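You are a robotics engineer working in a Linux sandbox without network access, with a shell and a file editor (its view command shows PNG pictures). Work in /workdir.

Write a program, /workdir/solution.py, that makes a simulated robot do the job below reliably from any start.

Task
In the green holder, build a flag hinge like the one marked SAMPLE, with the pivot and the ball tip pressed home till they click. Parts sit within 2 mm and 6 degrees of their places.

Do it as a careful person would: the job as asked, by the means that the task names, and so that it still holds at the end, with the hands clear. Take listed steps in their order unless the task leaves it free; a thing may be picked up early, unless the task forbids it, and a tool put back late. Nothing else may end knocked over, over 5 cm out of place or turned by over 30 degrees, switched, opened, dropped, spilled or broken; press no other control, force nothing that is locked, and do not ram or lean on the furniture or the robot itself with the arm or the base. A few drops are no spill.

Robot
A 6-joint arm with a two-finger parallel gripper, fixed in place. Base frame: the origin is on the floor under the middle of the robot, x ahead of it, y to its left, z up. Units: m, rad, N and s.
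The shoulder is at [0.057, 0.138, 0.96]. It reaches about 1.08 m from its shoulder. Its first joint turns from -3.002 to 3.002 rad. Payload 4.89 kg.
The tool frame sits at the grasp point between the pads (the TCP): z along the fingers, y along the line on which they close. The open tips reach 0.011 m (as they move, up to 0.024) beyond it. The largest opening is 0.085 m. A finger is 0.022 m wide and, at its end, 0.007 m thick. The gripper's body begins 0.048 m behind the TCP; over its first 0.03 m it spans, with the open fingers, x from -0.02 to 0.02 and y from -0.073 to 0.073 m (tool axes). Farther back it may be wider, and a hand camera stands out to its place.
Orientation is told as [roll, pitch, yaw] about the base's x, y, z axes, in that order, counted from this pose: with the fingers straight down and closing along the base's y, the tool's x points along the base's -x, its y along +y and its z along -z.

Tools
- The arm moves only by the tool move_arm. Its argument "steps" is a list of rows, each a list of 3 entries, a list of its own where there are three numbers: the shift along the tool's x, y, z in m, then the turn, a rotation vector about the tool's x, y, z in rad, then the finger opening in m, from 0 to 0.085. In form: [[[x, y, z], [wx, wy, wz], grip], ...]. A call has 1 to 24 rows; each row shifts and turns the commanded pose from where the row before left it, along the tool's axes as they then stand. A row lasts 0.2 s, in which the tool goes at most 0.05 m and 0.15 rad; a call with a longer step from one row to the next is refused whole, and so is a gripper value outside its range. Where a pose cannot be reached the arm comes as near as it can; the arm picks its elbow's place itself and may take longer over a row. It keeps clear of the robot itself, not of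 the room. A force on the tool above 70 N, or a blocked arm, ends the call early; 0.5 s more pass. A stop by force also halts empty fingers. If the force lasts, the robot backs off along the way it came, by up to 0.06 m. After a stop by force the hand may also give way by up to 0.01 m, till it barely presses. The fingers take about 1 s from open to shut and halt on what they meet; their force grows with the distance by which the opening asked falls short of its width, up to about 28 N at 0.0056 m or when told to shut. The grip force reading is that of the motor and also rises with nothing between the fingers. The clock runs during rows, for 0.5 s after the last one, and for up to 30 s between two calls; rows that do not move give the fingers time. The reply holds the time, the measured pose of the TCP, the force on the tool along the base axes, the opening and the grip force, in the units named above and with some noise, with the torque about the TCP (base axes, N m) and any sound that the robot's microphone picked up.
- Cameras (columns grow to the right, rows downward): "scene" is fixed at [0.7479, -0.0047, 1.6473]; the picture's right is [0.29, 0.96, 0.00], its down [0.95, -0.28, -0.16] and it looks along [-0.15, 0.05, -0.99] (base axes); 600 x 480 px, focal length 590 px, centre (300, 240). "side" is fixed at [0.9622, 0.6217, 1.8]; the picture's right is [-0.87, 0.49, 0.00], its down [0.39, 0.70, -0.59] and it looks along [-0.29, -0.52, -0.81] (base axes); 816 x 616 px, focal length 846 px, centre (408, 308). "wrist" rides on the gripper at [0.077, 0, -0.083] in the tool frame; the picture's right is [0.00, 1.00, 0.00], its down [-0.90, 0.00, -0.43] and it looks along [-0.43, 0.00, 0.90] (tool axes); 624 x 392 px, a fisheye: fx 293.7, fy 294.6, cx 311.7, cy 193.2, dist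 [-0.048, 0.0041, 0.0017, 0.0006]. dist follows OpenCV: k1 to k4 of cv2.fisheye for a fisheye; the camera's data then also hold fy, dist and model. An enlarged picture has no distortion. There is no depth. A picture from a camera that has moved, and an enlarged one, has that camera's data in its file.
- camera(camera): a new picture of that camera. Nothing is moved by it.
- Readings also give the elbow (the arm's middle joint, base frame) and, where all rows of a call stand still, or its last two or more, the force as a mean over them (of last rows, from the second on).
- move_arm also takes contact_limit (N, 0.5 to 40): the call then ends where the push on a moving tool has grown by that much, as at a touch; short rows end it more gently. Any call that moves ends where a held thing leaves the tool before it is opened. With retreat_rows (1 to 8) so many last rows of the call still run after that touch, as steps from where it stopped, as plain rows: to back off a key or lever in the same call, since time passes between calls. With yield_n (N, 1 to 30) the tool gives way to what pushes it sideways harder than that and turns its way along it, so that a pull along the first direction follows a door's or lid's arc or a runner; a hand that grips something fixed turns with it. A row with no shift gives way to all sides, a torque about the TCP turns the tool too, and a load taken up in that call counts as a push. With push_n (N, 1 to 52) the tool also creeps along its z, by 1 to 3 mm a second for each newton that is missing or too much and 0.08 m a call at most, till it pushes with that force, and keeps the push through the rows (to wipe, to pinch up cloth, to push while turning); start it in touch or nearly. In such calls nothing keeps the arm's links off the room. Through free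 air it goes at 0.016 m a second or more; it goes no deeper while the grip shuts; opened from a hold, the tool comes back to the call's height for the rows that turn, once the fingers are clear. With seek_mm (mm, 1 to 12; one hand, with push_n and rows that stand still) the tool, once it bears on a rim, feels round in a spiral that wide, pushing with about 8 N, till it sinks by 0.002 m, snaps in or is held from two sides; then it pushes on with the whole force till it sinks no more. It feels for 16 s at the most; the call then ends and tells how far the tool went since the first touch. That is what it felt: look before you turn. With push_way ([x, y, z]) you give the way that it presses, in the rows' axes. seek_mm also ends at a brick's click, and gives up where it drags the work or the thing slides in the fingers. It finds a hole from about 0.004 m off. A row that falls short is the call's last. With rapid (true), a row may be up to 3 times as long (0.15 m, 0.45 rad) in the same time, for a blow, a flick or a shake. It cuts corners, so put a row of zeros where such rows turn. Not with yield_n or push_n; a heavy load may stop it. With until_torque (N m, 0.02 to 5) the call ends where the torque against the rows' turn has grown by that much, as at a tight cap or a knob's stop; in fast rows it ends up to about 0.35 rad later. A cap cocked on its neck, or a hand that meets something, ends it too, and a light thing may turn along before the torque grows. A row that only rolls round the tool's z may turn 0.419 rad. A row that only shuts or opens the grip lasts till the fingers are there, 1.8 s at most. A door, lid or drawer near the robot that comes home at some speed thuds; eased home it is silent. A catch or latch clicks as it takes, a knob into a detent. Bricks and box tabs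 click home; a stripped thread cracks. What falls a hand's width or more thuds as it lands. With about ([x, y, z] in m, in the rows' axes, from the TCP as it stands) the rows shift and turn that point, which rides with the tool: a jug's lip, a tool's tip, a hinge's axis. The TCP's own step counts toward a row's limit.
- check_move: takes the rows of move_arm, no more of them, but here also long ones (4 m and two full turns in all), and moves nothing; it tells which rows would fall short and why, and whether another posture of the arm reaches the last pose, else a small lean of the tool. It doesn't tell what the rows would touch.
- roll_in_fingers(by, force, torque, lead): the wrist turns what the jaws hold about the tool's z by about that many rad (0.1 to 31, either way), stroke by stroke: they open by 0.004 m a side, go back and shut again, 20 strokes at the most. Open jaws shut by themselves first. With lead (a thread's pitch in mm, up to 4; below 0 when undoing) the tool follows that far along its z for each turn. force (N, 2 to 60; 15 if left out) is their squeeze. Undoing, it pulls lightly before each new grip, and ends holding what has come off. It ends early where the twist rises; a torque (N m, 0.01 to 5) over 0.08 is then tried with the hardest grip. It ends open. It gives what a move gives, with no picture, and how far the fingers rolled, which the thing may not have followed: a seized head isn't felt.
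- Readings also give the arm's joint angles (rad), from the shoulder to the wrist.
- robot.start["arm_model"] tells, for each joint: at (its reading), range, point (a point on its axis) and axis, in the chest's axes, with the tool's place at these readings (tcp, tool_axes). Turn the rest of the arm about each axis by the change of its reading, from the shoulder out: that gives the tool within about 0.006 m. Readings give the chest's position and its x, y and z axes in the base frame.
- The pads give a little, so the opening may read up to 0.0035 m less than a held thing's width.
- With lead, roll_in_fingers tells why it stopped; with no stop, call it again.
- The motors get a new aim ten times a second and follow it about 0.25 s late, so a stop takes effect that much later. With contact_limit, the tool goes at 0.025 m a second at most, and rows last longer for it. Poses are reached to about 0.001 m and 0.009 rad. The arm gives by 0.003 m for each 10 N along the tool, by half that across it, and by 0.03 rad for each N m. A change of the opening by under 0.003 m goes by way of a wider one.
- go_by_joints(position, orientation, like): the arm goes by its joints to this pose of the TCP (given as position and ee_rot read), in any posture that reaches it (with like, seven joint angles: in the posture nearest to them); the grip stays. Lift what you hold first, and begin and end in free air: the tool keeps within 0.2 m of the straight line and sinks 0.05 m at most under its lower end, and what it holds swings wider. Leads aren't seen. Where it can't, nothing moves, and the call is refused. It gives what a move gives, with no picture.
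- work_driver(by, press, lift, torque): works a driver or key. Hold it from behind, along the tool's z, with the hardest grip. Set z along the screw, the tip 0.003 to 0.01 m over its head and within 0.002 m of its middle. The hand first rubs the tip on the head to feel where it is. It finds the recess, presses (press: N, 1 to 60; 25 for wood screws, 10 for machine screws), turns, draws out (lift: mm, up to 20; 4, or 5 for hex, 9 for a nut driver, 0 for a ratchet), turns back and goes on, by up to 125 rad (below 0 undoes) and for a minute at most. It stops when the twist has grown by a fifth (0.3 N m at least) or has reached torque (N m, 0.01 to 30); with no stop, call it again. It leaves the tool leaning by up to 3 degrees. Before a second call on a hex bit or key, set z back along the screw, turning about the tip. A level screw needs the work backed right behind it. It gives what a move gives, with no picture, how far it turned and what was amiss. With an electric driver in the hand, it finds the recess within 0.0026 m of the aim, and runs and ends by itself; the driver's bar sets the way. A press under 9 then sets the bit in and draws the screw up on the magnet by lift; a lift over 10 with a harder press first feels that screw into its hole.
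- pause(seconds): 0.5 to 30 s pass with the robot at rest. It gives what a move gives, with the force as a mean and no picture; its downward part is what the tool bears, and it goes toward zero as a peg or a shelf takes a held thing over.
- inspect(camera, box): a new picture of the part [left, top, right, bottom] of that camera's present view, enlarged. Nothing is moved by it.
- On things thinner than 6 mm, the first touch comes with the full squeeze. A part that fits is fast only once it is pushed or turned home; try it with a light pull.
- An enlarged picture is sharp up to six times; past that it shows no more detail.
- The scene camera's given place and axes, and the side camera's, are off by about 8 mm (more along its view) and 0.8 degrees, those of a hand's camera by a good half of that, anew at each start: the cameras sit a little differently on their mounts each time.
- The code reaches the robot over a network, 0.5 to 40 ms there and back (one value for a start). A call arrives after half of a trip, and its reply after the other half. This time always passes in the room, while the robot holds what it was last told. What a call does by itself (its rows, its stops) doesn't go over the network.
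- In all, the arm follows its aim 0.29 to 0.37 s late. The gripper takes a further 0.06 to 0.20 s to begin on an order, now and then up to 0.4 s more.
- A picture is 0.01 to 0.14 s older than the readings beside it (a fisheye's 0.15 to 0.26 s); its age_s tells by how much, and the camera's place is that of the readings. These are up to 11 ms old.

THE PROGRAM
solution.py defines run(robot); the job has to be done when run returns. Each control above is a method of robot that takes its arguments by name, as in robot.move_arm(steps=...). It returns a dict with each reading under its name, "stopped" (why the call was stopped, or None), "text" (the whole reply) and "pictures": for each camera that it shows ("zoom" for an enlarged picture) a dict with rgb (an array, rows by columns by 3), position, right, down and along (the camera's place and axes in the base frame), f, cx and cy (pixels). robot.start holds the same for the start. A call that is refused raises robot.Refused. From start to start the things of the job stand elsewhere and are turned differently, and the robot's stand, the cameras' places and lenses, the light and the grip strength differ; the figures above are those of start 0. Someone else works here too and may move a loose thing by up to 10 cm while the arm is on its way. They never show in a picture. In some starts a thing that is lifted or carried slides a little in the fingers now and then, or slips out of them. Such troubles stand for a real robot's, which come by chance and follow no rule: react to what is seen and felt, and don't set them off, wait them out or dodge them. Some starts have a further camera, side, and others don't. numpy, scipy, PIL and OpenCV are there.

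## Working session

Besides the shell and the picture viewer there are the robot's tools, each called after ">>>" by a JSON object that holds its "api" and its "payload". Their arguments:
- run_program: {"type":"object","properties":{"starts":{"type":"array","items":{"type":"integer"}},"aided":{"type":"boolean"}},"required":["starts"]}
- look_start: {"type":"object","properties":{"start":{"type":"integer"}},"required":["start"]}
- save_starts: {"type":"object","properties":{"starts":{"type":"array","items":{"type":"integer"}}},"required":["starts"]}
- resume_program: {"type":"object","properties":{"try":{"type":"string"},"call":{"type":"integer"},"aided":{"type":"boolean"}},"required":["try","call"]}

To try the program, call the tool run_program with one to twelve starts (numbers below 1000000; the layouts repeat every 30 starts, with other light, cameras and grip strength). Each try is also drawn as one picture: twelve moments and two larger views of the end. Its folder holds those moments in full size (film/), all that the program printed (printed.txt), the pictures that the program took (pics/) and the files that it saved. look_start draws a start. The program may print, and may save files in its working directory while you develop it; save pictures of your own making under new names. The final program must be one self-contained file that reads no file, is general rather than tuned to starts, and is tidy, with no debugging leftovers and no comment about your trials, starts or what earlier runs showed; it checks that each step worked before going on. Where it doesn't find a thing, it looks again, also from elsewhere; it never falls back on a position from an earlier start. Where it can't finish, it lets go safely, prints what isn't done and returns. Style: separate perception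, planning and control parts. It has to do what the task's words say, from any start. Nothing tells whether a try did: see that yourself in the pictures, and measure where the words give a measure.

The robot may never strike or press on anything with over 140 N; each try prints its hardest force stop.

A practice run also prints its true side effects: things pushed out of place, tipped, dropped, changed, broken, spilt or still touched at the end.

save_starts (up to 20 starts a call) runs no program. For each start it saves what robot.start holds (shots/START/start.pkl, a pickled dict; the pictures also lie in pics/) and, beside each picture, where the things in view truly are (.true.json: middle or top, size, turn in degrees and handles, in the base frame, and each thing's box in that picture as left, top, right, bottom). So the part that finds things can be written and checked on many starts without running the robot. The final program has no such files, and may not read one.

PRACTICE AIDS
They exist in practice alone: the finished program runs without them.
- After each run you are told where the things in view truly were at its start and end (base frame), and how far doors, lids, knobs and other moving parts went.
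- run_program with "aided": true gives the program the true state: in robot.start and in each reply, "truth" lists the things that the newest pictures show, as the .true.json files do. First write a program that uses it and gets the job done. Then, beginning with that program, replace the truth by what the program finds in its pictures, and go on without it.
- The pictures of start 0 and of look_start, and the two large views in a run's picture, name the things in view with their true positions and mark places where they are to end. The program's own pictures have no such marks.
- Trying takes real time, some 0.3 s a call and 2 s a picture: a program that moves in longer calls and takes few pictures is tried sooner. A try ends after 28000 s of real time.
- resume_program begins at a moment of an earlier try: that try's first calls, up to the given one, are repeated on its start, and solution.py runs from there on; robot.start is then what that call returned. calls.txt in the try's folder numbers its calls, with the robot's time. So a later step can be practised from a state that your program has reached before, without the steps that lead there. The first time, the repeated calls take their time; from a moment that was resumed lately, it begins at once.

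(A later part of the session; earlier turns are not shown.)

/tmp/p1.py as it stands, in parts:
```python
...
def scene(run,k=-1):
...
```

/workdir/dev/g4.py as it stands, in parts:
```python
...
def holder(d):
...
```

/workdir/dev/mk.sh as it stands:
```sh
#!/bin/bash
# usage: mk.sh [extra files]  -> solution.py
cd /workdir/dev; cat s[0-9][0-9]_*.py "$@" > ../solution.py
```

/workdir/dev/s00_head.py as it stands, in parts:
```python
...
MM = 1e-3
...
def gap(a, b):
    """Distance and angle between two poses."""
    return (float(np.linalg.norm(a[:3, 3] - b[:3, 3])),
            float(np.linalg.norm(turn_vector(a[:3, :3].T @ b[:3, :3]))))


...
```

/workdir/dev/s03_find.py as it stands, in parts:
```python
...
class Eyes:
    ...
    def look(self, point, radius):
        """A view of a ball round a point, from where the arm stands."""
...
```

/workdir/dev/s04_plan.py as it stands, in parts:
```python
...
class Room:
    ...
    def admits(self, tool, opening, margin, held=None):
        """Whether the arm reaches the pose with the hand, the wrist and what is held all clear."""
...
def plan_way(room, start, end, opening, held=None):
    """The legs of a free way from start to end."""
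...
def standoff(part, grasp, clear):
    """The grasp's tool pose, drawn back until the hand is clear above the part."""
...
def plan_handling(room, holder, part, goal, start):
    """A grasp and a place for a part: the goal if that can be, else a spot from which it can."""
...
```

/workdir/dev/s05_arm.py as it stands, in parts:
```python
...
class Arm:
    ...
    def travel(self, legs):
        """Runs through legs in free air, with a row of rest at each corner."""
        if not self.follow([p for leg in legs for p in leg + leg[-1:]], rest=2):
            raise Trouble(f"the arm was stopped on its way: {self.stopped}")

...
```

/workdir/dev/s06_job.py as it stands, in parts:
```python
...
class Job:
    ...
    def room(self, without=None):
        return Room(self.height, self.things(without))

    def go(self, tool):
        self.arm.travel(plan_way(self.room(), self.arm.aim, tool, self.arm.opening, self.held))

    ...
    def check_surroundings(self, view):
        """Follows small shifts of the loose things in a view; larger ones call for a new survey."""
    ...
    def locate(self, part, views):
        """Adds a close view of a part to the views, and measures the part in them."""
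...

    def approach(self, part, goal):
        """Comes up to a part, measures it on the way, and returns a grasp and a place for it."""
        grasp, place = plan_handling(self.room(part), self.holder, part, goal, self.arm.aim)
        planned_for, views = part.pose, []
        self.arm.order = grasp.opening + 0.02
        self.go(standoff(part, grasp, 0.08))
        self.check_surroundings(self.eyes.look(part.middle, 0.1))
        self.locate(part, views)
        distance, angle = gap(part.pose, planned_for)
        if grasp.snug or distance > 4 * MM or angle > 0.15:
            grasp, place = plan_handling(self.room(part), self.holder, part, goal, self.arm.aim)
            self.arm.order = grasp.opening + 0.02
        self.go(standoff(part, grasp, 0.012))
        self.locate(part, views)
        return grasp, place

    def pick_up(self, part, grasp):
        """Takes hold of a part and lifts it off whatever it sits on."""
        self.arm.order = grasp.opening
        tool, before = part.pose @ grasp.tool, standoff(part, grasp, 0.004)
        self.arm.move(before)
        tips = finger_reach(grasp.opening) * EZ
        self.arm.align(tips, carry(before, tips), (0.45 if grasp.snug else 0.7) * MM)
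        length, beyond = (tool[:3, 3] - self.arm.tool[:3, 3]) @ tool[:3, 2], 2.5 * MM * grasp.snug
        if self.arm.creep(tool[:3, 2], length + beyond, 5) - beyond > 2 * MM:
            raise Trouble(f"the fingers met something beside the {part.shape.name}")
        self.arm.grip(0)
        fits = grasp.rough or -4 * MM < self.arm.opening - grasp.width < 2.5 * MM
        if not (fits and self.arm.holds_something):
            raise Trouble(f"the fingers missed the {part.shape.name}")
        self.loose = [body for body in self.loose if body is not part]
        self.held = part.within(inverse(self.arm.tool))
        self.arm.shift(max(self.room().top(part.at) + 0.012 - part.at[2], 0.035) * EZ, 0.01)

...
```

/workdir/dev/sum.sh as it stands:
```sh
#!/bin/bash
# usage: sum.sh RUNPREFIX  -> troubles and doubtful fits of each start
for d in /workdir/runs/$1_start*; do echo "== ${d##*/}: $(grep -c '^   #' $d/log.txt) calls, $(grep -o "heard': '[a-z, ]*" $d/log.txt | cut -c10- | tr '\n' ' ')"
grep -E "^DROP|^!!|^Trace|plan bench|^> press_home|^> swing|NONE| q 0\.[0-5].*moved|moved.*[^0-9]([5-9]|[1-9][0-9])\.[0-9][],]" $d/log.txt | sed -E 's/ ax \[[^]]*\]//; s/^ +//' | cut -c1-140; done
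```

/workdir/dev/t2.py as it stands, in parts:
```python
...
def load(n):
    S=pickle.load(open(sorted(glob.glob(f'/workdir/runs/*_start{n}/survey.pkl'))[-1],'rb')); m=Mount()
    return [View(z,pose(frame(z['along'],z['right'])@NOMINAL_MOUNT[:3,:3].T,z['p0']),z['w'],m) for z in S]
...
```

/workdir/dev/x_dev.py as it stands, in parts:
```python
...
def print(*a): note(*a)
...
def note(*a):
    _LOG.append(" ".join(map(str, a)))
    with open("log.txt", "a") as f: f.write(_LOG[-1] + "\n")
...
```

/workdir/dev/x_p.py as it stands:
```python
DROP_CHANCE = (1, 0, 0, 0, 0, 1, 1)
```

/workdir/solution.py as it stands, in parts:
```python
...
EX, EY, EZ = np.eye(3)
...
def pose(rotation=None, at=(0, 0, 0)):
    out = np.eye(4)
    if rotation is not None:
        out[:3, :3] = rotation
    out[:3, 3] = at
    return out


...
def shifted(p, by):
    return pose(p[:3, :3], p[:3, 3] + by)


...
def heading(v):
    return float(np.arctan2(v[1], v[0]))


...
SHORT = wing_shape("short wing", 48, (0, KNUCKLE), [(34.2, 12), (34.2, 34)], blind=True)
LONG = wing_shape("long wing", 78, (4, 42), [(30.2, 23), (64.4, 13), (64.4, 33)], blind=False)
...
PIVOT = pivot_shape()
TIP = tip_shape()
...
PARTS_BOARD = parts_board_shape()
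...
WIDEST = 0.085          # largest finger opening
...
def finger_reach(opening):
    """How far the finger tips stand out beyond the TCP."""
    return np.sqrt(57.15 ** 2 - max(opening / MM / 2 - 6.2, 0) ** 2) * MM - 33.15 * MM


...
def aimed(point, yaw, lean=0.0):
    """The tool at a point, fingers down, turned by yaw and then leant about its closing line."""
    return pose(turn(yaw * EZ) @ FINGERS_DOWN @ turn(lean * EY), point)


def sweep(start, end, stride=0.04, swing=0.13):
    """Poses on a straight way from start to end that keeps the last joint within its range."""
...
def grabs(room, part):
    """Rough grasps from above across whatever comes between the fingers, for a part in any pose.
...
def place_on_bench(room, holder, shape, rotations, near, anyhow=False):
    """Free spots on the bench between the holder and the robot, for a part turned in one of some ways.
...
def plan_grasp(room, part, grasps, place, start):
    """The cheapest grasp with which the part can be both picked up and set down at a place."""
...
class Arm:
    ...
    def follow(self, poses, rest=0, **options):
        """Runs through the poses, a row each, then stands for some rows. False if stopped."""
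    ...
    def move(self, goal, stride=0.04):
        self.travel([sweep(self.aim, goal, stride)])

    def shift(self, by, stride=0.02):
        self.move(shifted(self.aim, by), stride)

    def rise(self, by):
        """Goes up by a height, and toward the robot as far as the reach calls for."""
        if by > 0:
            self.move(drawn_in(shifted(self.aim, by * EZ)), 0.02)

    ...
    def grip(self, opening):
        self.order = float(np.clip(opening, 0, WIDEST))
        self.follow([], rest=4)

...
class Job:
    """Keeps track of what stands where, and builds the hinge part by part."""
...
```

View /workdir/pics/a.png

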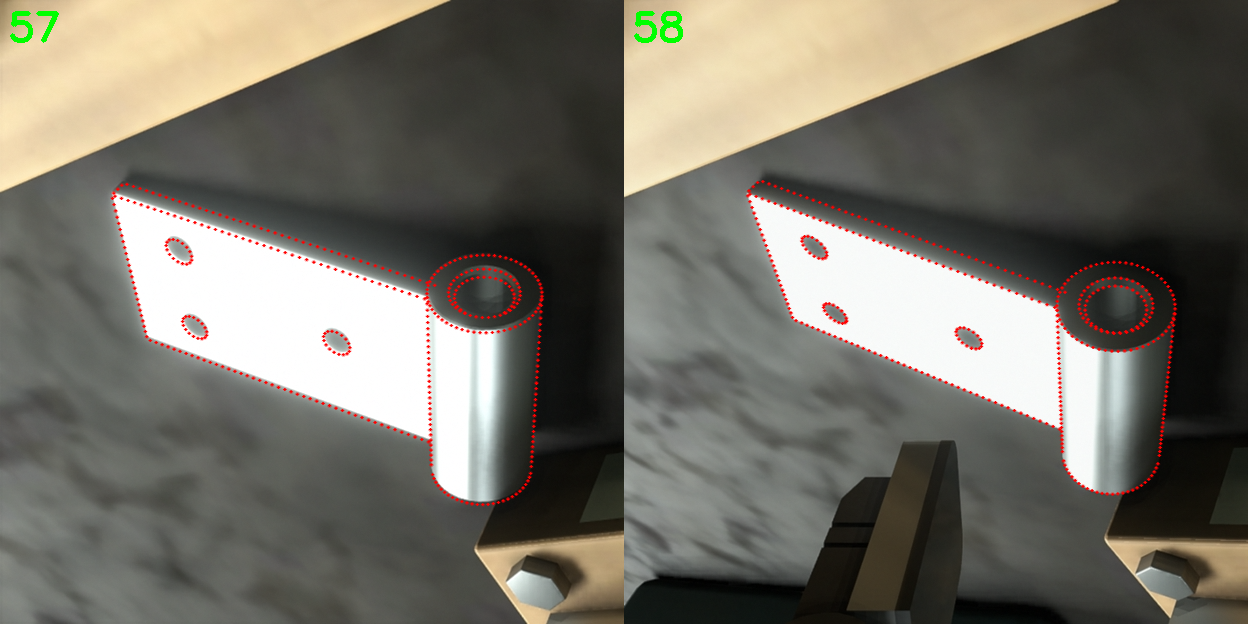

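```bash
cd /workdir/dev; python - <<'E'
p='s06_job.py'; s=open(p).read()
s=s.replace('''        self.arm.travel(plan_way(self.room(), self.arm.aim, tool, self.arm.opening, self.held))''','''        opening = self.arm.opening if self.held else self.arm.order
        self.arm.travel(plan_way(self.room(), self.arm.aim, tool, opening, self.held))''')
a=s.index('    def approach(self'); b=s.index('    def pick_up(')
s=s[:a]+'''    def stand_off(self, part, grasp, clear):
        """Brings the hand over a part, with the fingers out of the camera's way if there is room."""
        tool, wide = standoff(part, grasp, clear), min(grasp.opening + 0.02, WIDEST)
        self.arm.order = wide if self.room().admits(tool, wide, 3 * MM) else grasp.opening
        self.go(tool)

    def approach(self, part, goal):
        """Comes up to a part, measures it on the way, and returns a grasp and a place for it."""
        grasp, place = plan_handling(self.room(part), self.holder, part, goal, self.arm.aim)
        planned_for, views = part.pose, []
        self.stand_off(part, grasp, 0.08)
        self.check_surroundings(self.eyes.look(part.middle, 0.1))
        self.locate(part, views)
        distance, angle = gap(part.pose, planned_for)
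        if grasp.snug or distance > 4 * MM or angle > 0.15:
            grasp, place = plan_handling(self.room(part), self.holder, part, goal, self.arm.aim)
        self.stand_off(part, grasp, 0.012)
        self.locate(part, views)
        return grasp, place

'''+s[b:]
open(p,'w').write(s)
E
ls /workdir/shots | tr '\n' ' '; ls /workdir/shots/9/pics; cat > /tmp/p4.py <<'E'
exec(open('/tmp/p1.py').read().split("if __name__")[0])
N={'short hinge wing':SHORT,'long hinge wing':LONG,'ball tip':TIP,'stepped pivot':PIVOT}
for d in sorted(glob.glob('/workdir/runs/019*')+glob.glob('/workdir/runs/020*')):
    run=d.split('/')[-1]; n=int(run.split('start')[1])%30; B=scene(run,0); T={}
    for f in glob.glob(f'/workdir/shots/{n}/pics/*.true.json'):
        J=json.load(open(f)); 
        for t in (J if isinstance(J,list) else J.get('things',[])):
            if t.get('name') in N: T[t['name']]=t['middle']
    print(run,[(k[:5],round(1e3*min(np.hypot(*(b.middle-np.array(m))[:2]) for b in B if b.shape is N[k]))) for k,m in T.items()])
E
python /tmp/p4.py
```

```text
0 1 10 11 12 13 14 15 16 17 18 19 2 20 21 22 23 24 25 26 27 28 29 3 4 5 6 7 8 9 000_scene.json
000_scene.png
000_scene.true.json
000_side.json
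000_side.png
000_side.true.json
000_wrist.json
000_wrist.png
000_wrist.true.jsonTraceback (most recent call last):
  File "/tmp/p4.py", line 8, in <module>
    if t.get('name') in N: T[t['name']]=t['middle']
                                        ~^^^^^^^^^^
KeyError: 'middle'
```

```bash
cd /workdir; head -c 700 shots/9/pics/000_scene.true.json; echo; python - <<'E'
import re
s=open('/tmp/p4.py').read().replace("t['middle']","[v for k,v in t.items() if 'middle' in k or k=='position' or k=='top'][0]")
exec(s)
E
```

```text
{"time_s": 0.0, "things": [{"name": "short hinge wing", "centre": [0.642, -0.267, 0.783], "size": [0.058, 0.02, 0.046], "yaw": -145.0, "tilt": 0, "foot_top_z": [0.76, 0.806], "box": [163, 261, 190, 302]}, {"name": "brass washer", "centre": [0.694, 0.137, 0.771], "size": [0.02, 0.02, 0.003], "yaw": -70.0, "tilt": 0, "foot_top_z": [0.77, 0.773], "box": [437, 339, 451, 353]}, {"name": "black ball race", "centre": [0.71, 0.094, 0.774], "size": [0.02, 0.02, 0.008], "yaw": -70.0, "tilt": 0, "foot_top_z": [0.77, 0.778], "box": [407, 346, 421, 360]}, {"name": "brass washer", "centre": [0.725, 0.051, 0.771], "size": [0.02, 0.02, 0.003], "yaw": -70.0, "tilt": 0, "foot_top_z": [0.77, 0.773], "box": [37Traceback (most recent call last):
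  File "<stdin>", line 3, in <module>
  File "<string>", line 8, in <module>
IndexError: list index out of range
```

```bash
cd /workdir; sed -i "s/t\['middle'\]/t['centre']/" /tmp/p4.py; python /tmp/p4.py
```

```text
019_start10 [('short', 1), ('long ', 0), ('stepp', 1), ('ball ', 1)]
019_start13 [('short', 1), ('long ', 1), ('stepp', 2), ('ball ', 2)]
019_start15 [('short', 1), ('long ', 2), ('stepp', 1), ('ball ', 1)]
019_start16 [('short', 0), ('long ', 1), ('stepp', 1), ('ball ', 1)]
019_start17 [('short', 1), ('long ', 1), ('stepp', 0), ('ball ', 0)]
019_start18 [('short', 1), ('long ', 1), ('stepp', 1), ('ball ', 0)]
019_start6 [('short', 1), ('long ', 0), ('stepp', 0), ('ball ', 1)]
019_start7 [('short', 1), ('long ', 0), ('stepp', 1), ('ball ', 1)]
019_start8 [('short', 1), ('long ', 1), ('stepp', 1), ('ball ', 0)]
019_start9 [('short', 0), ('long ', 1), ('stepp', 0), ('ball ', 1)]
020_start19 [('short', 1), ('long ', 1), ('stepp', 1), ('ball ', 2)]
020_start20 [('short', 1), ('long ', 0), ('stepp', 0), ('ball ', 0)]
020_start22 [('short', 0), ('long ', 1), ('stepp', 1), ('ball ', 1)]
020_start23 [('short', 1), ('long ', 1), ('stepp', 1), ('ball ', 0)]
020_start24 [('short', 0), ('long ', 1), ('stepp', 0), ('ball ', 1)]
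020_start25 [('short', 0), ('long ', 0), ('stepp', 1), ('ball ', 1)]
020_start26 [('short', 0), ('long ', 1), ('stepp', 1), ('ball ', 1)]
020_start27 [('short', 1), ('long ', 0), ('stepp', 1), ('ball ', 1)]
020_start28 [('short', 0), ('long ', 1), ('stepp', 0), ('ball ', 1)]
020_start29 [('short', 1), ('long ', 1), ('stepp', 1), ('ball ', 1)]
020_start32 [('short', 3), ('long ', 0), ('stepp', 0), ('ball ', 0)]
020_start41 [('short', 0), ('long ', 1), ('stepp', 1), ('ball ', 0)]
```

```bash
cd /workdir/dev; cat > x_board.py <<'E'

# dev test: shift the parts board behind the program's back; force rough grasps
_ts = Job.take_stock
def _ts2(s):
    _ts(s)
    if not getattr(s, "_pushed", 0):
        s._pushed = 1
        b = [x for x in s.loose if x.shape is PARTS_BOARD][0]
        ax = b.pose[:3, 0] * np.sign(b.pose[:3, 0] @ (b.at - s.holder.at))
        # grip the socket block's free side: push on the board's near long edge instead if the end is blocked
        best = None
        for d, half in ((ax, 0.07), (-b.pose[:3, 1], 0.05), (b.pose[:3, 1], 0.05)):
            p = b.at - d * (half + 0.016); p[2] = s.height + 0.003 + finger_reach(0)
            for yaw in (heading(d) + np.pi / 2, heading(d) - np.pi / 2):
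                t = aimed(p, yaw)
                if best is None and s.room().admits(t, 0, 0.002) and s.room().admits(shifted(t, 0.12 * EZ), 0, 0.002): best = t, d
        if best:
            t, d = best; s.arm.grip(0); s.go(shifted(t, 0.12 * EZ)); s.arm.move(t, 0.01)
            s.arm.follow(sweep(s.arm.aim, shifted(s.arm.aim, 0.065 * d), 0.004), rest=2)
            s.arm.shift(-0.01 * d); s.arm.rise(0.14); s.arm.grip(0.05)
            note("DROP board pushed", np.round(d, 2))
Job.take_stock = _ts2
_ph = plan_handling
_ROUGH = {LONG: 2, TIP: 2}
def plan_handling(room, holder, part, goal, start):
    if _ROUGH.get(part.shape, 0) > 0:
        _ROUGH[part.shape] -= 1
        place = place_on_bench(room, holder, part.shape, [part.pose[:3, :3]], part.middle, True)
        g = plan_grasp(room, part, list(grabs(room, part)), place, start)
        T = part.pose @ g.tool
        note("DROP rough", part.shape.name, g.cost, g.width, np.round(T[:3, 1:], 3).T.tolist())
        return g, place
    return _ph(room, holder, part, goal, start)
E
./mk.sh x_dev.py x_board.py; python -m pyflakes ../solution.py 2>&1 | head -5
```

```text
python3.13: No module named pyflakes
```

>>> {"api": "run_program", "payload": {"starts": [37,55]}}

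```text
start 37: the program ran to its end; ended at 1028 s after 413 calls; force stops 0; side effects: none; picture: runs/021_start37/film.png
truly, at the start (base frame, m): short hinge wing middle [0.676, -0.106, 0.773], turned -141.0 degrees; brass washer middle [0.843, 0.287, 0.771], turned -79.0 degrees; black ball race middle [0.851, 0.241, 0.774], turned -79.0 degrees; brass washer middle [0.86, 0.196, 0.771], turned -79.0 degrees; long hinge wing middle [0.777, 0.073, 0.772], turned 51.0 degrees; stepped pivot middle [0.893, 0.285, 0.812], turned -79.0 degrees; ball tip middle [0.898, 0.205, 0.775], turned 2.0 degrees
truly, at the end (base frame, m): short hinge wing middle [0.86, 0.066, 0.781], turned -90.0 degrees; brass washer middle [0.86, 0.085, 0.805], turned -90.0 degrees; black ball race middle [0.86, 0.085, 0.811], turned -65.0 degrees; brass washer middle [0.86, 0.085, 0.816], turned -87.0 degrees; long hinge wing middle [0.86, 0.119, 0.84], turned 90.0 degrees; stepped pivot middle [0.86, 0.085, 0.823], turned 66.0 degrees; ball tip middle [0.86, 0.085, 0.88], turned -7.0 degrees; parts board middle [0.82, -0.105, 0.768], turned -90.0 degrees; parts board middle [0.865, 0.303, 0.772], turned -79.0 degrees; raking hook middle [1.24, 0.229, 0.937], turned -87.0 degrees
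The hinge is built.

start 55: the program ran to its end; ended at 814 s after 355 calls; force stops 0; side effects: none; picture: runs/021_start55/film.png
truly, at the start (base frame, m): short hinge wing middle [0.889, -0.241, 0.773], turned -65.0 degrees; brass washer middle [0.736, 0.256, 0.771], turned -98.0 degrees; black ball race middle [0.73, 0.21, 0.774], turned -98.0 degrees; brass washer middle [0.723, 0.164, 0.771], turned -98.0 degrees; long hinge wing middle [0.784, 0.01, 0.772], turned -48.0 degrees; stepped pivot middle [0.783, 0.238, 0.812], turned -98.0 degrees; ball tip middle [0.78, 0.149, 0.775], turned 95.0 degrees
truly, at the end (base frame, m): short hinge wing middle [0.91, 0.066, 0.781], turned -90.0 degrees; brass washer middle [0.91, 0.085, 0.816], turned -126.0 degrees; black ball race middle [0.91, 0.085, 0.811], turned -104.0 degrees; brass washer middle [0.91, 0.085, 0.805], turned -127.0 degrees; long hinge wing middle [0.91, 0.119, 0.84], turned 89.0 degrees; stepped pivot middle [0.91, 0.085, 0.823], turned -112.0 degrees; ball tip middle [0.91, 0.085, 0.88], turned 77.0 degrees; parts board middle [0.87, -0.105, 0.768], turned -90.0 degrees; parts board middle [0.761, 0.26, 0.772], turned -98.0 degrees; raking hook middle [1.29, 0.229, 0.937], turned -87.0 degrees
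truly, parts that move: hinge's free leaf turns from 178 (shut) to 0 (open) degrees: -0 at the start, -0 to -0 on the way, -0 at the end
The hinge is built.
```

```bash
cd /workdir; dev/sum.sh 021
```

```text
== 021_start37: 413 calls, snap snap 
DROP board pushed [-0.18  0.98 -0.  ]
find_again [19] NONE parts board [874.3, 248.9, 748.9] yaw -79.7 q 0.20 moved [1.0, 4.1, -0.5] 0deg
!! the parts board is not where it was
find_over [20, 21] NONE pivot [869.5, 75.2, 774.9] yaw -90.3 q 0.34 moved [9.3, -9.2, 5.8] 24deg
find_again [27]  washer [835.6, 344.4, 765.0] yaw -93.0 q 1.00 moved [0.1, 1.4, -5.2] 2deg
!! the arm was stopped on its way: stopped in row 18: the held thing left the tool; the commanded pose is now the measured one
find_over [30, 31] NONE pivot [868.4, 81.4, 774.5] yaw -89.2 q 0.25 moved [8.2, -3.0, 5.4] 23deg
plan bench cost 2.67 snug True tool z [-0.21, -0.29, -0.94] y [-0.98, 0.06, 0.2] 8.6s
plan bench cost 1.78 snug True tool z [-0.0, -0.02, -1.0] y [-1.0, 0.05, 0.0] 7.0s
!! the arm was stopped on its way: stopped in row 17: the held thing left the tool; the commanded pose is now the measured one
find_over [43, 44] NONE pivot [875.0, 62.3, 762.0] yaw -94.1 q 0.31 moved [14.8, -22.0, -7.1] 25deg
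find_again [53]  washer [834.2, 341.8, 770.0] yaw -94.8 q 0.56 moved [-1.2, -1.2, -0.0] 0deg
find_again [53]  washer [852.3, 253.8, 769.6] yaw -95.0 q 0.57 moved [-0.4, 0.5, 0.4] 0deg
DROP rough long wing 0.6643864847115681 0.07140720528078982 [[0.5, 0.866, 0.0], [0.0, -0.0, -1.0], [0.765, 0.071, 0.785]]
DROP rough long wing 0.665186425929358 0.0714153640096354 [[0.5, 0.866, 0.0], [0.0, -0.0, -1.0], [0.764, 0.071, 0.785]]
!! the long wing had to be fetched into the open first
find_over [82, 83] NONE long wing [860.7, 84.5, 817.0] yaw 136.3 q 0.14 moved [0.6, 0.1, -0.1] 46deg
!! the arm was stopped on its way: stopped in row 7: the held thing left the tool; the commanded pose is now the measured one
find_over [92, 93] NONE long wing [860.9, 84.4, 816.6] yaw 92.5 q 0.14 moved [0.7, -0.1, -0.5] 3deg
DROP rough ball tip 0.08308429219939195 0.019666992588555088 [[-0.0, 1.0, -0.0], [-0.0, 0.0, -1.0], [0.891, 0.262, 0.784]]
DROP rough ball tip 0.2549717361963885 0.016978050335812567 [[0.259, 0.966, -0.0], [0.0, 0.0, -1.0], [0.892, 0.262, 0.793]]
!! the ball tip had to be fetched into the open first
find_over [108, 109] NONE ball tip [860.2, 84.3, 853.2] yaw -83.9 q 0.41 moved [0.2, -0.2, -10.9] 6deg
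== 021_start55: 355 calls, snap snap 
DROP board pushed [ 0.13  0.99 -0.  ]
find_again [19] NONE parts board [754.7, 210.8, 749.8] yaw -97.8 q 0.36 moved [3.1, 3.4, -0.4] 0deg
!! the parts board is not where it was
find_over [20, 21] NONE pivot [909.8, 92.8, 771.9] yaw -86.9 q 0.25 moved [-0.2, 7.7, 1.8] 21deg
DROP rough long wing 0.15345270878879252 0.004955275588027538 [[0.707, 0.707, -0.0], [0.0, 0.0, -1.0], [0.784, 0.01, 0.776]]
DROP rough long wing 0.15842413199333977 0.004968338963755879 [[0.707, 0.707, -0.0], [0.0, 0.0, -1.0], [0.784, 0.01, 0.776]]
!! the long wing had to be fetched into the open first
find_over [55, 56] NONE long wing [905.4, 83.3, 814.7] yaw 93.9 q 0.13 moved [-4.5, -1.8, -3.4] 19deg
DROP rough ball tip 0.0792221943061377 0.019668616413068607 [[0.259, 0.966, 0.0], [0.0, -0.0, -1.0], [0.79, 0.202, 0.785]]
DROP rough ball tip 0.2519272681405654 0.016974062127147853 [[0.5, 0.866, -0.0], [0.0, -0.0, -1.0], [0.791, 0.201, 0.794]]
!! the ball tip had to be fetched into the open first
find_over [71, 72] NONE ball tip [910.1, 84.9, 853.6] yaw -82.9 q 0.40 moved [0.2, -0.1, -11.5] 7deg
```

```bash
cd /workdir/dev; echo "DROP_CHANCE = (0, 0.5, 0.7, 0.7, 0.3, 0, 0.5)" > x_p.py; ./mk.sh x_dev.py x_p.py x_drop.py
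```

```text
(no output)
```

>>> {"api": "run_program", "payload": {"starts": [38,47,48,57]}}

```text
start 38: the program ran to its end; ended at 2550 s after 882 calls; force stops 0; side effects: fl race on the floor; picture: runs/022_start38/film.png
truly, at the start (base frame, m): short hinge wing middle [0.899, -0.146, 0.773], turned -71.0 degrees; brass washer middle [0.751, 0.204, 0.771], turned -116.0 degrees; black ball race middle [0.731, 0.163, 0.774], turned -116.0 degrees; brass washer middle [0.711, 0.121, 0.771], turned -116.0 degrees; long hinge wing middle [0.766, -0.071, 0.772], turned 121.0 degrees; stepped pivot middle [0.79, 0.173, 0.812], turned -116.0 degrees; ball tip middle [0.752, 0.109, 0.775], turned -82.0 degrees
truly, at the end (base frame, m): short hinge wing middle [0.86, -0.034, 0.781], turned -90.0 degrees; brass washer middle [0.86, -0.016, 0.805], turned -127.0 degrees; black ball race middle [0.701, 1.299, 0.004], turned 11.0 degrees; brass washer middle [0.752, 0.062, 0.751], turned 136.0 degrees; long hinge wing middle [0.766, -0.071, 0.772], turned 121.0 degrees; stepped pivot middle [0.86, -0.015, 0.823], turned -17.0 degrees; ball tip middle [0.713, -0.101, 0.76], turned 134.0 degrees
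Not done: fitting the ball race, washer, long wing, ball tip

start 47: the program ran to its end; ended at 1114 s after 467 calls; force stops 0; side effects: none; picture: runs/022_start47/film.png
truly, at the start (base frame, m): short hinge wing middle [0.759, -0.157, 0.773], turned 133.0 degrees; brass washer middle [0.729, 0.152, 0.771], turned -63.0 degrees; black ball race middle [0.75, 0.111, 0.774], turned -63.0 degrees; brass washer middle [0.771, 0.07, 0.771], turned -63.0 degrees; long hinge wing middle [0.819, -0.038, 0.772], turned 134.0 degrees; stepped pivot middle [0.778, 0.165, 0.812], turned -63.0 degrees; ball tip middle [0.807, 0.107, 0.775], turned -63.0 degrees; parts board middle [0.77, 0.121, 0.772], turned -63.0 degrees; parts board middle [0.87, -0.205, 0.768], turned -90.0 degrees
truly, at the end (base frame, m): short hinge wing middle [0.91, -0.034, 0.781], turned -91.0 degrees; brass washer middle [0.91, -0.015, 0.816], turned -43.0 degrees; black ball race middle [0.91, -0.015, 0.811], turned -2.0 degrees; brass washer middle [0.91, -0.015, 0.805], turned -67.0 degrees; long hinge wing middle [0.91, 0.019, 0.84], turned 90.0 degrees; stepped pivot middle [0.91, -0.015, 0.823], turned -74.0 degrees; ball tip middle [0.91, -0.015, 0.88], turned 22.0 degrees; parts board middle [0.765, 0.121, 0.772], turned -64.0 degrees; parts board middle [0.87, -0.205, 0.768], turned -90.0 degrees; raking hook middle [1.29, 0.129, 0.937], turned -87.0 degrees
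truly, parts that move: press ram slides from 0 (shut) to 86 (open) mm: -0 at the start, -0 to -0 on the way, -0 at the end
The hinge is built.

start 48: the program ran to its end; ended at 566 s after 214 calls; force stops 0; side effects: none; picture: runs/022_start48/film.png
truly, at the start (base frame, m): short hinge wing middle [0.715, -0.211, 0.773], turned 71.0 degrees; brass washer middle [0.778, 0.142, 0.771], turned -91.0 degrees; black ball race middle [0.777, 0.096, 0.774], turned -91.0 degrees; brass washer middle [0.776, 0.05, 0.771], turned -91.0 degrees; long hinge wing middle [0.836, -0.367, 0.772], turned 37.0 degrees; stepped pivot middle [0.827, 0.13, 0.812], turned -91.0 degrees; ball tip middle [0.826, 0.095, 0.775], turned 138.0 degrees
truly, at the end (base frame, m): short hinge wing middle [0.86, -0.084, 0.781], turned -90.0 degrees; brass washer middle [0.778, 0.142, 0.771], turned -91.0 degrees; black ball race middle [0.804, 0.056, 0.764], turned -142.0 degrees; brass washer middle [0.86, -0.065, 0.805], turned -107.0 degrees; long hinge wing middle [0.836, -0.367, 0.772], turned 37.0 degrees; stepped pivot middle [0.86, -0.065, 0.823], turned 56.0 degrees; ball tip middle [0.825, 0.094, 0.775], turned 138.0 degrees; parts board middle [0.799, 0.096, 0.772], turned -91.0 degrees; parts board middle [0.82, -0.255, 0.768], turned -90.0 degrees; raking hook middle [1.24, 0.079, 0.937], turned -87.0 degrees
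Not done: fitting the ball race, washer, long wing, ball tip

start 57: the program ran to its end; ended at 641 s after 267 calls; force stops 0; side effects: none; picture: runs/022_start57/film.png
truly, at the start (base frame, m): short hinge wing middle [0.885, -0.166, 0.773], turned 27.0 degrees; brass washer middle [0.698, 0.125, 0.771], turned -72.0 degrees; black ball race middle [0.712, 0.081, 0.774], turned -72.0 degrees; brass washer middle [0.726, 0.038, 0.771], turned -72.0 degrees; long hinge wing middle [0.714, -0.139, 0.772], turned 124.0 degrees; stepped pivot middle [0.748, 0.13, 0.812], turned -72.0 degrees; ball tip middle [0.761, 0.077, 0.775], turned 93.0 degrees; parts board middle [0.733, 0.088, 0.772], turned -72.0 degrees; parts board middle [0.82, -0.255, 0.768], turned -90.0 degrees
truly, at the end (base frame, m): short hinge wing middle [0.86, -0.084, 0.781], turned -90.0 degrees; brass washer middle [0.86, -0.065, 0.816], turned -89.0 degrees; black ball race middle [0.86, -0.065, 0.811], turned -88.0 degrees; brass washer middle [0.86, -0.065, 0.805], turned -75.0 degrees; long hinge wing middle [0.86, -0.031, 0.84], turned 90.0 degrees; stepped pivot middle [0.86, -0.065, 0.823], turned -117.0 degrees; ball tip middle [0.86, -0.065, 0.88], turned 90.0 degrees; parts board middle [0.733, 0.088, 0.772], turned -72.0 degrees; parts board middle [0.82, -0.255, 0.768], turned -90.0 degrees; raking hook middle [1.24, 0.079, 0.937], turned -87.0 degrees
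truly, parts that move: press ram slides from 0 (shut) to 86 (open) mm: -0 at the start, -0 to -0 on the way, -0 at the end
The hinge is built.
```

```bash
cd /workdir; dev/sum.sh 022
```

```text
== 022_start38: 882 calls, snap thud, thud, thud 
DROP 1 row 3 of 14 [0.798 0.154 0.914]
!! dropped for a test
find_over [25, 26] NONE pivot [872.6, -23.5, 766.5] yaw -90.7 q 0.30 moved [12.7, -8.5, -3.1] 24deg
find_again [35, 36, 37] NONE pivot [608.6, 504.7, 769.1] yaw -179.9 q 0.41 moved [-0.2, -19.9, 0.3] 1deg
find_again [41, 42, 43]  ball race [749.8, 98.5, 762.3] yaw 73.6 q 0.48 moved [0.6, 0.0, 0.6] 7deg
find_again [72, 73, 74]  pivot [829.1, 138.3, 765.6] yaw -95.3 q 0.54 moved [-0.3, -0.1, 0.4] 4deg
!! no free way for the arm
find_over [75, 76] NONE pivot [853.7, -10.6, 770.1] yaw -90.1 q 0.18 moved [-6.2, 4.5, 0.4] 14deg
find_again [82, 83, 84]  pivot [829.0, 138.3, 765.6] yaw -95.2 q 0.51 moved [-0.3, -0.1, 0.4] 5deg
plan bench cost 4.00 snug True tool z [0.34, -0.03, -0.94] y [0.09, 1.0, -0.0] 6.0s
find_held [99]  pivot [861.2, -14.6, 835.6] yaw -178.9 q 0.59 moved [0.1, 0.1, -0.9] 1deg
DROP 2 row 5 of 15 [0.756 0.08  0.839]
!! dropped for a test
find_over [105, 106] NONE washer [859.5, -15.4, 800.9] yaw -90.3 q 0.62 moved [-0.4, -0.4, -2.7] 1deg
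find_again [112, 113, 114] NONE ball race [749.7, 98.5, 762.5] yaw 102.6 q 0.42 moved [0.4, 0.1, 0.6] 5deg
plan bench cost 2.00 snug True tool z [0.35, 0.37, -0.86] y [0.15, 0.89, 0.43] 4.6s
plan bench cost 3.20 snug True tool z [0.35, 0.37, -0.86] y [0.14, 0.89, 0.43] 3.6s
DROP 3 row 4 of 12 [0.75  0.196 0.845]
!! dropped for a test
find_over [138, 139] NONE ball race [859.4, -15.3, 799.3] yaw -97.2 q 0.76 moved [-0.5, -0.3, -7.3] 7deg
!! the ball race was not found
find_over [173, 174] NONE ball race [859.5, -15.3, 799.1] yaw -96.8 q 0.75 moved [-0.4, -0.2, -7.5] 7deg
find_again [183, 184, 185]  ball race [749.7, 98.7, 762.2] yaw 75.0 q 0.45 moved [0.5, 0.0, 0.5] 6deg
find_again [214] NONE ball race [751.1, 99.6, 760.4] yaw 75.0 q 0.43 moved [1.4, 1.0, -1.8] 0deg
!! the ball race is not where it was
find_over [215, 216] NONE ball race [859.5, -15.2, 799.3] yaw -97.1 q 0.72 moved [-0.4, -0.2, -7.3] 7deg
find_again [222, 223, 224]  ball race [749.8, 98.7, 762.1] yaw 152.5 q 0.46 moved [0.4, 0.1, 0.5] 5deg
find_again [253]  ball race [750.9, 98.7, 760.4] yaw 152.5 q 0.50 moved [1.1, -0.1, -1.7] 0deg
find_again [254]  ball race [750.7, 98.7, 760.6] yaw 152.7 q 0.47 moved [0.8, -0.1, -1.5] 0deg
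find_again [254, 255]  ball race [749.7, 98.7, 762.0] yaw 152.7 q 0.46 moved [-0.9, 0.0, 1.4] 0deg
find_held [256]  ball race [873.8, -20.2, 912.3] yaw 128.9 q 0.64 moved [14.1, -4.2, 5.6] 40deg
find_held [265]  ball race [859.7, -16.7, 905.1] yaw 30.3 q 0.59 moved [0.1, 0.1, -0.1] 1deg
!! the ball race does not go into its place
find_over [266, 267] NONE ball race [859.7, -15.4, 799.3] yaw -95.6 q 0.75 moved [-0.2, -0.4, -7.3] 6deg
!! the ball race was not found
find_over [304, 305] NONE ball race [859.8, -15.4, 799.1] yaw -95.1 q 0.76 moved [-0.1, -0.4, -7.6] 5deg
find_again [325]  ball race [613.6, 555.1, 762.1] yaw 90.4 q 0.57 moved [2.2, 3.8, 2.0] 7deg
find_again [326]  ball race [614.6, 552.9, 762.1] yaw 89.8 q 0.57 moved [1.1, -2.2, 1.6] 1deg
find_again [326, 327] NONE ball race [614.1, 549.9, 762.4] yaw 90.0 q 0.43 moved [-0.5, -3.0, 0.2] 4deg
find_again [327] NONE ball race [614.1, 549.9, 762.4] yaw 90.1 q 0.43 moved [-0.5, -3.0, 0.3] 4deg
!! the ball race is not where it was
find_over [328, 329] NONE ball race [859.7, -15.3, 798.9] yaw -96.5 q 0.76 moved [-0.2, -0.2, -7.7] 7deg
find_again [350]  ball race [614.7, 543.3, 762.7] yaw 90.1 q 0.56 moved [1.0, -3.4, 2.3] 2deg
find_again [350, 351] NONE ball race [614.1, 541.8, 762.1] yaw 90.0 q 0.43 moved [-0.6, -1.5, -0.6] 4deg
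find_again [351] NONE ball race [612.6, 541.4, 762.9] yaw 89.9 q 0.44 moved [-2.1, -2.0, 0.3] 4deg
!! the ball race is not where it was
== 022_start47: 467 calls, snap thud thud snap 
DROP 2 row 10 of 17 [0.844 0.046 0.862]
!! dropped for a test
find_over [30, 31] NONE washer [910.1, -14.8, 800.3] yaw -86.9 q 0.64 moved [0.3, 0.4, -3.0] 3deg
DROP 3 row 9 of 15 [0.861 0.023 0.89 ]
!! dropped for a test
find_over [46, 47] NONE ball race [909.9, -14.6, 798.7] yaw -96.1 q 0.77 moved [0.1, 0.6, -7.5] 6deg
find_again [53] NONE ball race [962.3, -36.6, 770.7] yaw -18.4 q 0.01 moved [0.3, -2.4, 0.1] 0deg
!! the ball race is not where it was
find_over [54, 55] NONE ball race [910.1, -14.3, 798.7] yaw -96.9 q 0.75 moved [0.2, 0.9, -7.5] 7deg
!! the fingers met something beside the washer
find_over [71, 72] NONE washer [910.0, -14.7, 811.4] yaw -88.5 q 0.81 moved [0.2, 0.5, -2.9] 2deg
DROP 4 row 5 of 13 [0.856 0.04  0.834]
!! dropped for a test
find_over [81, 82] NONE washer [909.7, -14.7, 812.1] yaw -86.8 q 0.80 moved [-0.2, 0.5, -2.2] 3deg
DROP 6 row 5 of 13 [0.842 0.061 0.855]
!! dropped for a test
find_over [103, 104] NONE ball tip [909.6, -14.3, 853.4] yaw -94.1 q 0.44 moved [-0.2, 0.9, -10.9] 4deg
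plan bench cost 0.89 snug True tool z [0.21, -0.03, -0.98] y [0.12, 0.99, 0.0] 4.7s
plan bench cost 0.89 snug True tool z [0.22, -0.03, -0.97] y [0.11, 0.99, 0.0] 4.2s
find_over [121, 122]  ball tip [910.2, -14.8, 870.6] yaw -86.3 q 0.93 moved [0.4, 0.5, 6.3] 4deg
> press_home ball tip [910.2, -14.8, 870.6] yaw -86.3 q 0.93
== 022_start48: 214 calls, snap 
DROP 1 row 3 of 14 [0.83  0.109 0.915]
!! dropped for a test
find_over [22, 23] NONE pivot [865.5, -81.9, 760.9] yaw -92.1 q 0.27 moved [5.3, -16.7, -9.2] 22deg
find_again [29, 30, 31]  pivot [895.3, 73.1, 760.9] yaw -80.3 q 0.56 moved [0.1, -0.1, 0.4] 0deg
find_again [39]  washer [777.5, 48.7, 766.0] yaw -91.7 q 0.80 moved [1.1, -0.9, -5.1] 2deg
DROP 3 row 2 of 14 [0.777 0.095 0.839]
!! dropped for a test
find_over [48, 49] NONE ball race [860.1, -65.3, 799.3] yaw -97.9 q 0.72 moved [-0.0, -0.1, -7.8] 8deg
plan bench cost 0.11 snug True tool z [-0.0, 0.0, -1.0] y [-0.26, 0.97, -0.0] 11.5s
!! there is no way to take hold of the ball race
find_over [57, 58] NONE ball race [859.9, -65.0, 799.3] yaw -98.8 q 0.71 moved [-0.3, 0.2, -7.8] 9deg
plan bench cost 0.08 snug True tool z [-0.0, -0.0, -1.0] y [-0.71, 0.71, -0.0] 11.5s
!! there is no way to take hold of the ball race
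== 022_start57: 267 calls, snap snap 
DROP 1 row 4 of 15 [0.77  0.091 0.905]
!! dropped for a test
find_over [22, 23] NONE pivot [860.5, -58.0, 771.7] yaw -87.0 q 0.24 moved [0.8, 7.6, 2.3] 21deg
```

```bash
cd /workdir; python - <<'E'
import glob,re,numpy as np,collections
D=collections.defaultdict(list)
for f in sorted(glob.glob('runs/01[5-9]*/log.txt')+glob.glob('runs/02*/log.txt')):
    for l in open(f):
        m=re.match(r'\s+find_over \[.*?\] (NONE)? ?(.+?) \[([^\]]*)\] ax.* q (\S+) moved \[(.*?)\]',l)
        if m:
            z=eval(m[3])[2]; dz=eval(m[5])[2]
            D[m[2].strip()+(' upper' if m[2].strip()=='washer' and z-dz>810 else ''),bool(m[1])].append((float(m[4]),dz))
for k,v in sorted(D.items()):
    v=np.array(v); print(k,len(v),'q',np.percentile(v[:,0],[0,10,50,100]).round(2),'dz',np.percentile(v[:,1],[0,5,50,95,100]).round(1))
E
grep -A1 -h "^> look_closer" runs/01[89]*/log.txt runs/02*/log.txt >/dev/null; grep -hE "find_again \[[0-9]+, [0-9]+, [0-9]+\]" runs/01[89]*/log.txt runs/02*/log.txt | sed -E 's/ ax \[[^]]*\]//; s/^ +//' | cut -c1-110
```

```text
('ball race', False) 35 q [0.79 0.83 0.89 0.94] dz [-0.7  0.1  0.5  0.9  0.9]
('ball race', True) 10 q [0.71 0.72 0.75 0.77] dz [-7.8 -7.8 -7.5 -7.3 -7.3]
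('ball tip', False) 38 q [0.72 0.85 0.89 0.93] dz [-0.2 -0.1  0.4  2.   6.3]
('ball tip', True) 10 q [0.22 0.22 0.4  0.45] dz [-11.5 -11.4 -10.8  -2.3  -2.2]
('long wing', False) 67 q [0.62 0.72 0.79 0.87] dz [-1.2 -0.6 -0.1  0.4  0.6]
('long wing', True) 16 q [0.13 0.13 0.15 0.19] dz [-3.4 -3.  -0.4  2.4  5.1]
('pivot', False) 37 q [0.7  0.7  0.75 0.83] dz [-0.3 -0.   0.5  1.   1.1]
('pivot', True) 17 q [0.18 0.23 0.25 0.34] dz [-9.2 -7.5  2.3  6.8  7.2]
('short wing', False) 41 q [0.72 0.74 0.78 0.82] dz [-0.9 -0.4  0.   0.3  0.4]
('short wing', True) 13 q [0.21 0.24 0.25 0.28] dz [1.9 2.  3.2 5.9 6. ]
('washer', False) 37 q [0.78 0.88 0.95 0.97] dz [-1.1 -0.3  0.2  0.7  0.7]
('washer', True) 4 q [0.6  0.61 0.62 0.64] dz [-3.4 -3.4 -3.1 -2.7 -2.7]
('washer upper', False) 35 q [0.8  0.89 0.92 0.95] dz [-1.3 -0.4  0.1  0.5  0.9]
('washer upper', True) 2 q [0.8  0.8  0.8  0.81] dz [-2.9 -2.9 -2.6 -2.2 -2.2]
find_again [23, 24, 25]  short wing [902.3, 272.7, 770.2] yaw 118.2 q 0.60 moved [-0.1, -0.0, 0.5] 0deg
find_again [59, 60, 61]  short wing [787.0, 135.4, 759.9] yaw -91.8 q 0.68 moved [-0.0, -0.0, 0.1] 0deg
find_again [76, 77, 78]  short wing [899.4, 119.5, 784.2] yaw 179.6 q 0.65 moved [-0.1, 0.1, 0.2] 0deg
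find_again [158, 159, 160]  ball tip [906.8, 318.0, 770.6] yaw -33.9 q 0.84 moved [0.0, -0.0, 0.0] 2deg
find_again [182, 183, 184]  ball tip [962.8, 349.7, 761.0] yaw -60.3 q 0.85 moved [-0.0, 0.0, -0.0] 3deg
find_again [203, 204, 205]  ball tip [962.8, 349.6, 761.1] yaw -59.6 q 0.86 moved [-0.0, -0.0, 0.0] 0deg
find_again [77, 78, 79]  long wing [967.1, -16.1, 759.2] yaw 116.5 q 0.78 moved [0.2, 0.1, -0.5] 3deg
find_again [87, 88, 89]  long wing [967.2, -16.2, 758.7] yaw 116.3 q 0.88 moved [0.0, -0.0, -0.1] 0deg
find_again [97, 98, 99]  ball tip [841.5, -2.1, 760.7] yaw 101.6 q 0.81 moved [-0.1, 0.0, 0.2] 1deg
find_again [114, 115, 116]  ball tip [733.6, 4.8, 761.0] yaw 23.6 q 0.78 moved [-0.1, 0.0, 0.2] 1deg
find_again [23, 24, 25]  short wing [841.4, -124.5, 758.9] yaw 0.6 q 0.79 moved [0.0, -0.1, -0.0] 0deg
find_again [53, 54, 55]  long wing [1005.4, -195.0, 759.9] yaw -121.3 q 0.66 moved [-0.0, 0.0, 0.0] 0deg
find_again [37, 38, 39]  pivot [816.6, 185.3, 754.9] yaw -3.4 q 0.93 moved [0.0, 0.0, -0.1] 1deg
find_again [50, 51, 52]  pivot [762.1, 244.9, 754.5] yaw -45.2 q 0.88 moved [-0.0, 0.0, 0.1] 4deg
find_again [81, 82, 83]  ball tip [893.9, 245.3, 750.7] yaw 2.1 q 0.95 moved [-0.0, -0.0, 0.0] 7deg
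find_again [35, 36, 37] NONE pivot [608.6, 504.7, 769.1] yaw -179.9 q 0.41 moved [-0.2, -19.9, 0.3] 1deg
find_again [41, 42, 43]  ball race [749.8, 98.5, 762.3] yaw 73.6 q 0.48 moved [0.6, 0.0, 0.6] 7deg
find_again [72, 73, 74]  pivot [829.1, 138.3, 765.6] yaw -95.3 q 0.54 moved [-0.3, -0.1, 0.4] 4deg
find_again [82, 83, 84]  pivot [829.0, 138.3, 765.6] yaw -95.2 q 0.51 moved [-0.3, -0.1, 0.4] 5deg
find_again [112, 113, 114] NONE ball race [749.7, 98.5, 762.5] yaw 102.6 q 0.42 moved [0.4, 0.1, 0.6] 5deg
find_again [126, 127, 128]  ball race [749.3, 180.9, 770.5] yaw -99.2 q 0.81 moved [-0.1, 0.0, -0.0] 7deg
find_again [183, 184, 185]  ball race [749.7, 98.7, 762.2] yaw 75.0 q 0.45 moved [0.5, 0.0, 0.5] 6deg
find_again [222, 223, 224]  ball race [749.8, 98.7, 762.1] yaw 152.5 q 0.46 moved [0.4, 0.1, 0.5] 5deg
find_again [279, 280, 281]  ball tip [723.1, -90.4, 761.2] yaw -44.2 q 0.75 moved [-0.1, 0.0, 0.1] 3deg
find_again [317, 318, 319]  ball tip [723.0, -90.4, 761.2] yaw -44.3 q 0.81 moved [-0.1, 0.0, 0.3] 2deg
find_again [341, 342, 343]  ball tip [723.2, -90.4, 761.0] yaw -44.4 q 0.81 moved [-0.1, 0.0, 0.2] 1deg
find_again [110, 111, 112]  ball tip [854.7, 58.8, 761.0] yaw 83.4 q 0.83 moved [-0.0, -0.0, 0.1] 4deg
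find_again [29, 30, 31]  pivot [895.3, 73.1, 760.9] yaw -80.3 q 0.56 moved [0.1, -0.1, 0.4] 0deg
find_again [29, 30, 31]  pivot [810.5, 106.3, 754.8] yaw 11.4 q 0.87 moved [-0.0, 0.0, -0.0] 3deg
```

```bash
cd /workdir; grep -B14 -A2 "^!! no free way" runs/022_start38/log.txt | cut -c1-170; grep -B14 -A2 "met something beside" runs/022_start47/log.txt | cut -c1-170
```

```text
   #180 view 70 rss 398
   #181 t548.7 [8]  p[716.4, -360.2, 1049.2] F[0.07, -0.4, 0.09] w0.0297 g0.0  
   #182 view 71 rss 398
> search
> look_closer pivot [723.2, 147.4, 764.6] ax [0.994, -0.107, 0.0] yaw 83.8 q 0.53
   #183 t576.8 [19]  p[767.2, 150.7, 888.3] F[0.15, 0.02, -0.31] w0.0297 g0.1  
   #184 view 72 rss 445
   #185 t579.9 [11]  p[761.2, 139.0, 884.4] F[0.03, -0.12, -0.28] w0.0297 g0.1  
   #186 view 73 rss 449
   #187 t583.0 [11]  p[767.9, 129.3, 885.8] F[-0.07, -0.34, -0.03] w0.0297 g0.0  
   #188 view 74 rss 456
      find_again [72, 73, 74]  pivot [829.1, 138.3, 765.6] ax [-0.995, 0.086, -0.054] yaw -95.3 q 0.54 moved [-0.3, -0.1, 0.4] 4deg
< look_closer 14s
> look_closer ball tip [1024.5, -157.8, 760.5] ax [-0.863, 0.498, -0.089] yaw -120.0 q 0.22
!! no free way for the arm
Mishap: no free way for the arm.
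> take_bearings
   #236 t579.0 [4]  p[834.9, 60.8, 783.4] F[0.81, 3.64, 7.13] w0.0253 g2.3  
   #237 t580.5 [4]  p[834.5, 60.6, 783.2] F[2.37, 4.95, 12.54] w0.0256 g3.8  
   #238 t582.0 [4]  p[834.7, 60.7, 783.3] F[1.5, 4.19, 11.2] w0.0256 g2.1  
   #239 t583.5 [4]  p[834.7, 60.7, 783.3] F[0.0, 3.99, 14.93] w0.025 g2.3  
   #240 t585.1 [4]  p[834.4, 60.6, 783.2] F[2.64, 3.56, 16.36] w0.0256 g3.3  
   #241 t586.6 [4]  p[834.4, 60.5, 783.1] F[0.26, 5.37, 20.22] w0.0256 g3.3  
   #242 t588.1 [4]  p[834.4, 60.5, 783.1] F[1.55, 3.78, 20.66] w0.0256 g2.9  
   #243 t589.7 [4]  p[834.3, 60.2, 783.1] F[1.67, 4.52, 24.85] w0.0259 g3.9  
   #244 t591.2 [4]  p[834.1, 60.3, 783.1] F[4.76, 1.85, 24.9] w0.0259 g3.8  
   #245 t592.7 [4]  p[834.0, 60.2, 783.0] F[3.1, 1.46, 29.74] w0.0259 g3.8  
   #246 t594.3 [4]  p[834.6, 60.7, 782.9] F[4.18, -0.25, 29.94] w0.0262 g4.1  
   #247 t595.8 [4]  p[834.8, 60.7, 782.8] F[5.04, 0.34, 33.33] w0.0268 g4.8  
   #248 t597.3 [4]  p[834.2, 60.7, 782.8] F[5.65, -1.57, 33.7] w0.0263 g4.2  
   #249 t598.6 [3] push_n=5 p[830.6, 61.4, 783.5] F[3.8, -0.88, 15.73] w0.0252 g1.7  
!! the fingers met something beside the washer
Mishap: the fingers met something beside the washer.
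> take_bearings
> clear_hand
```

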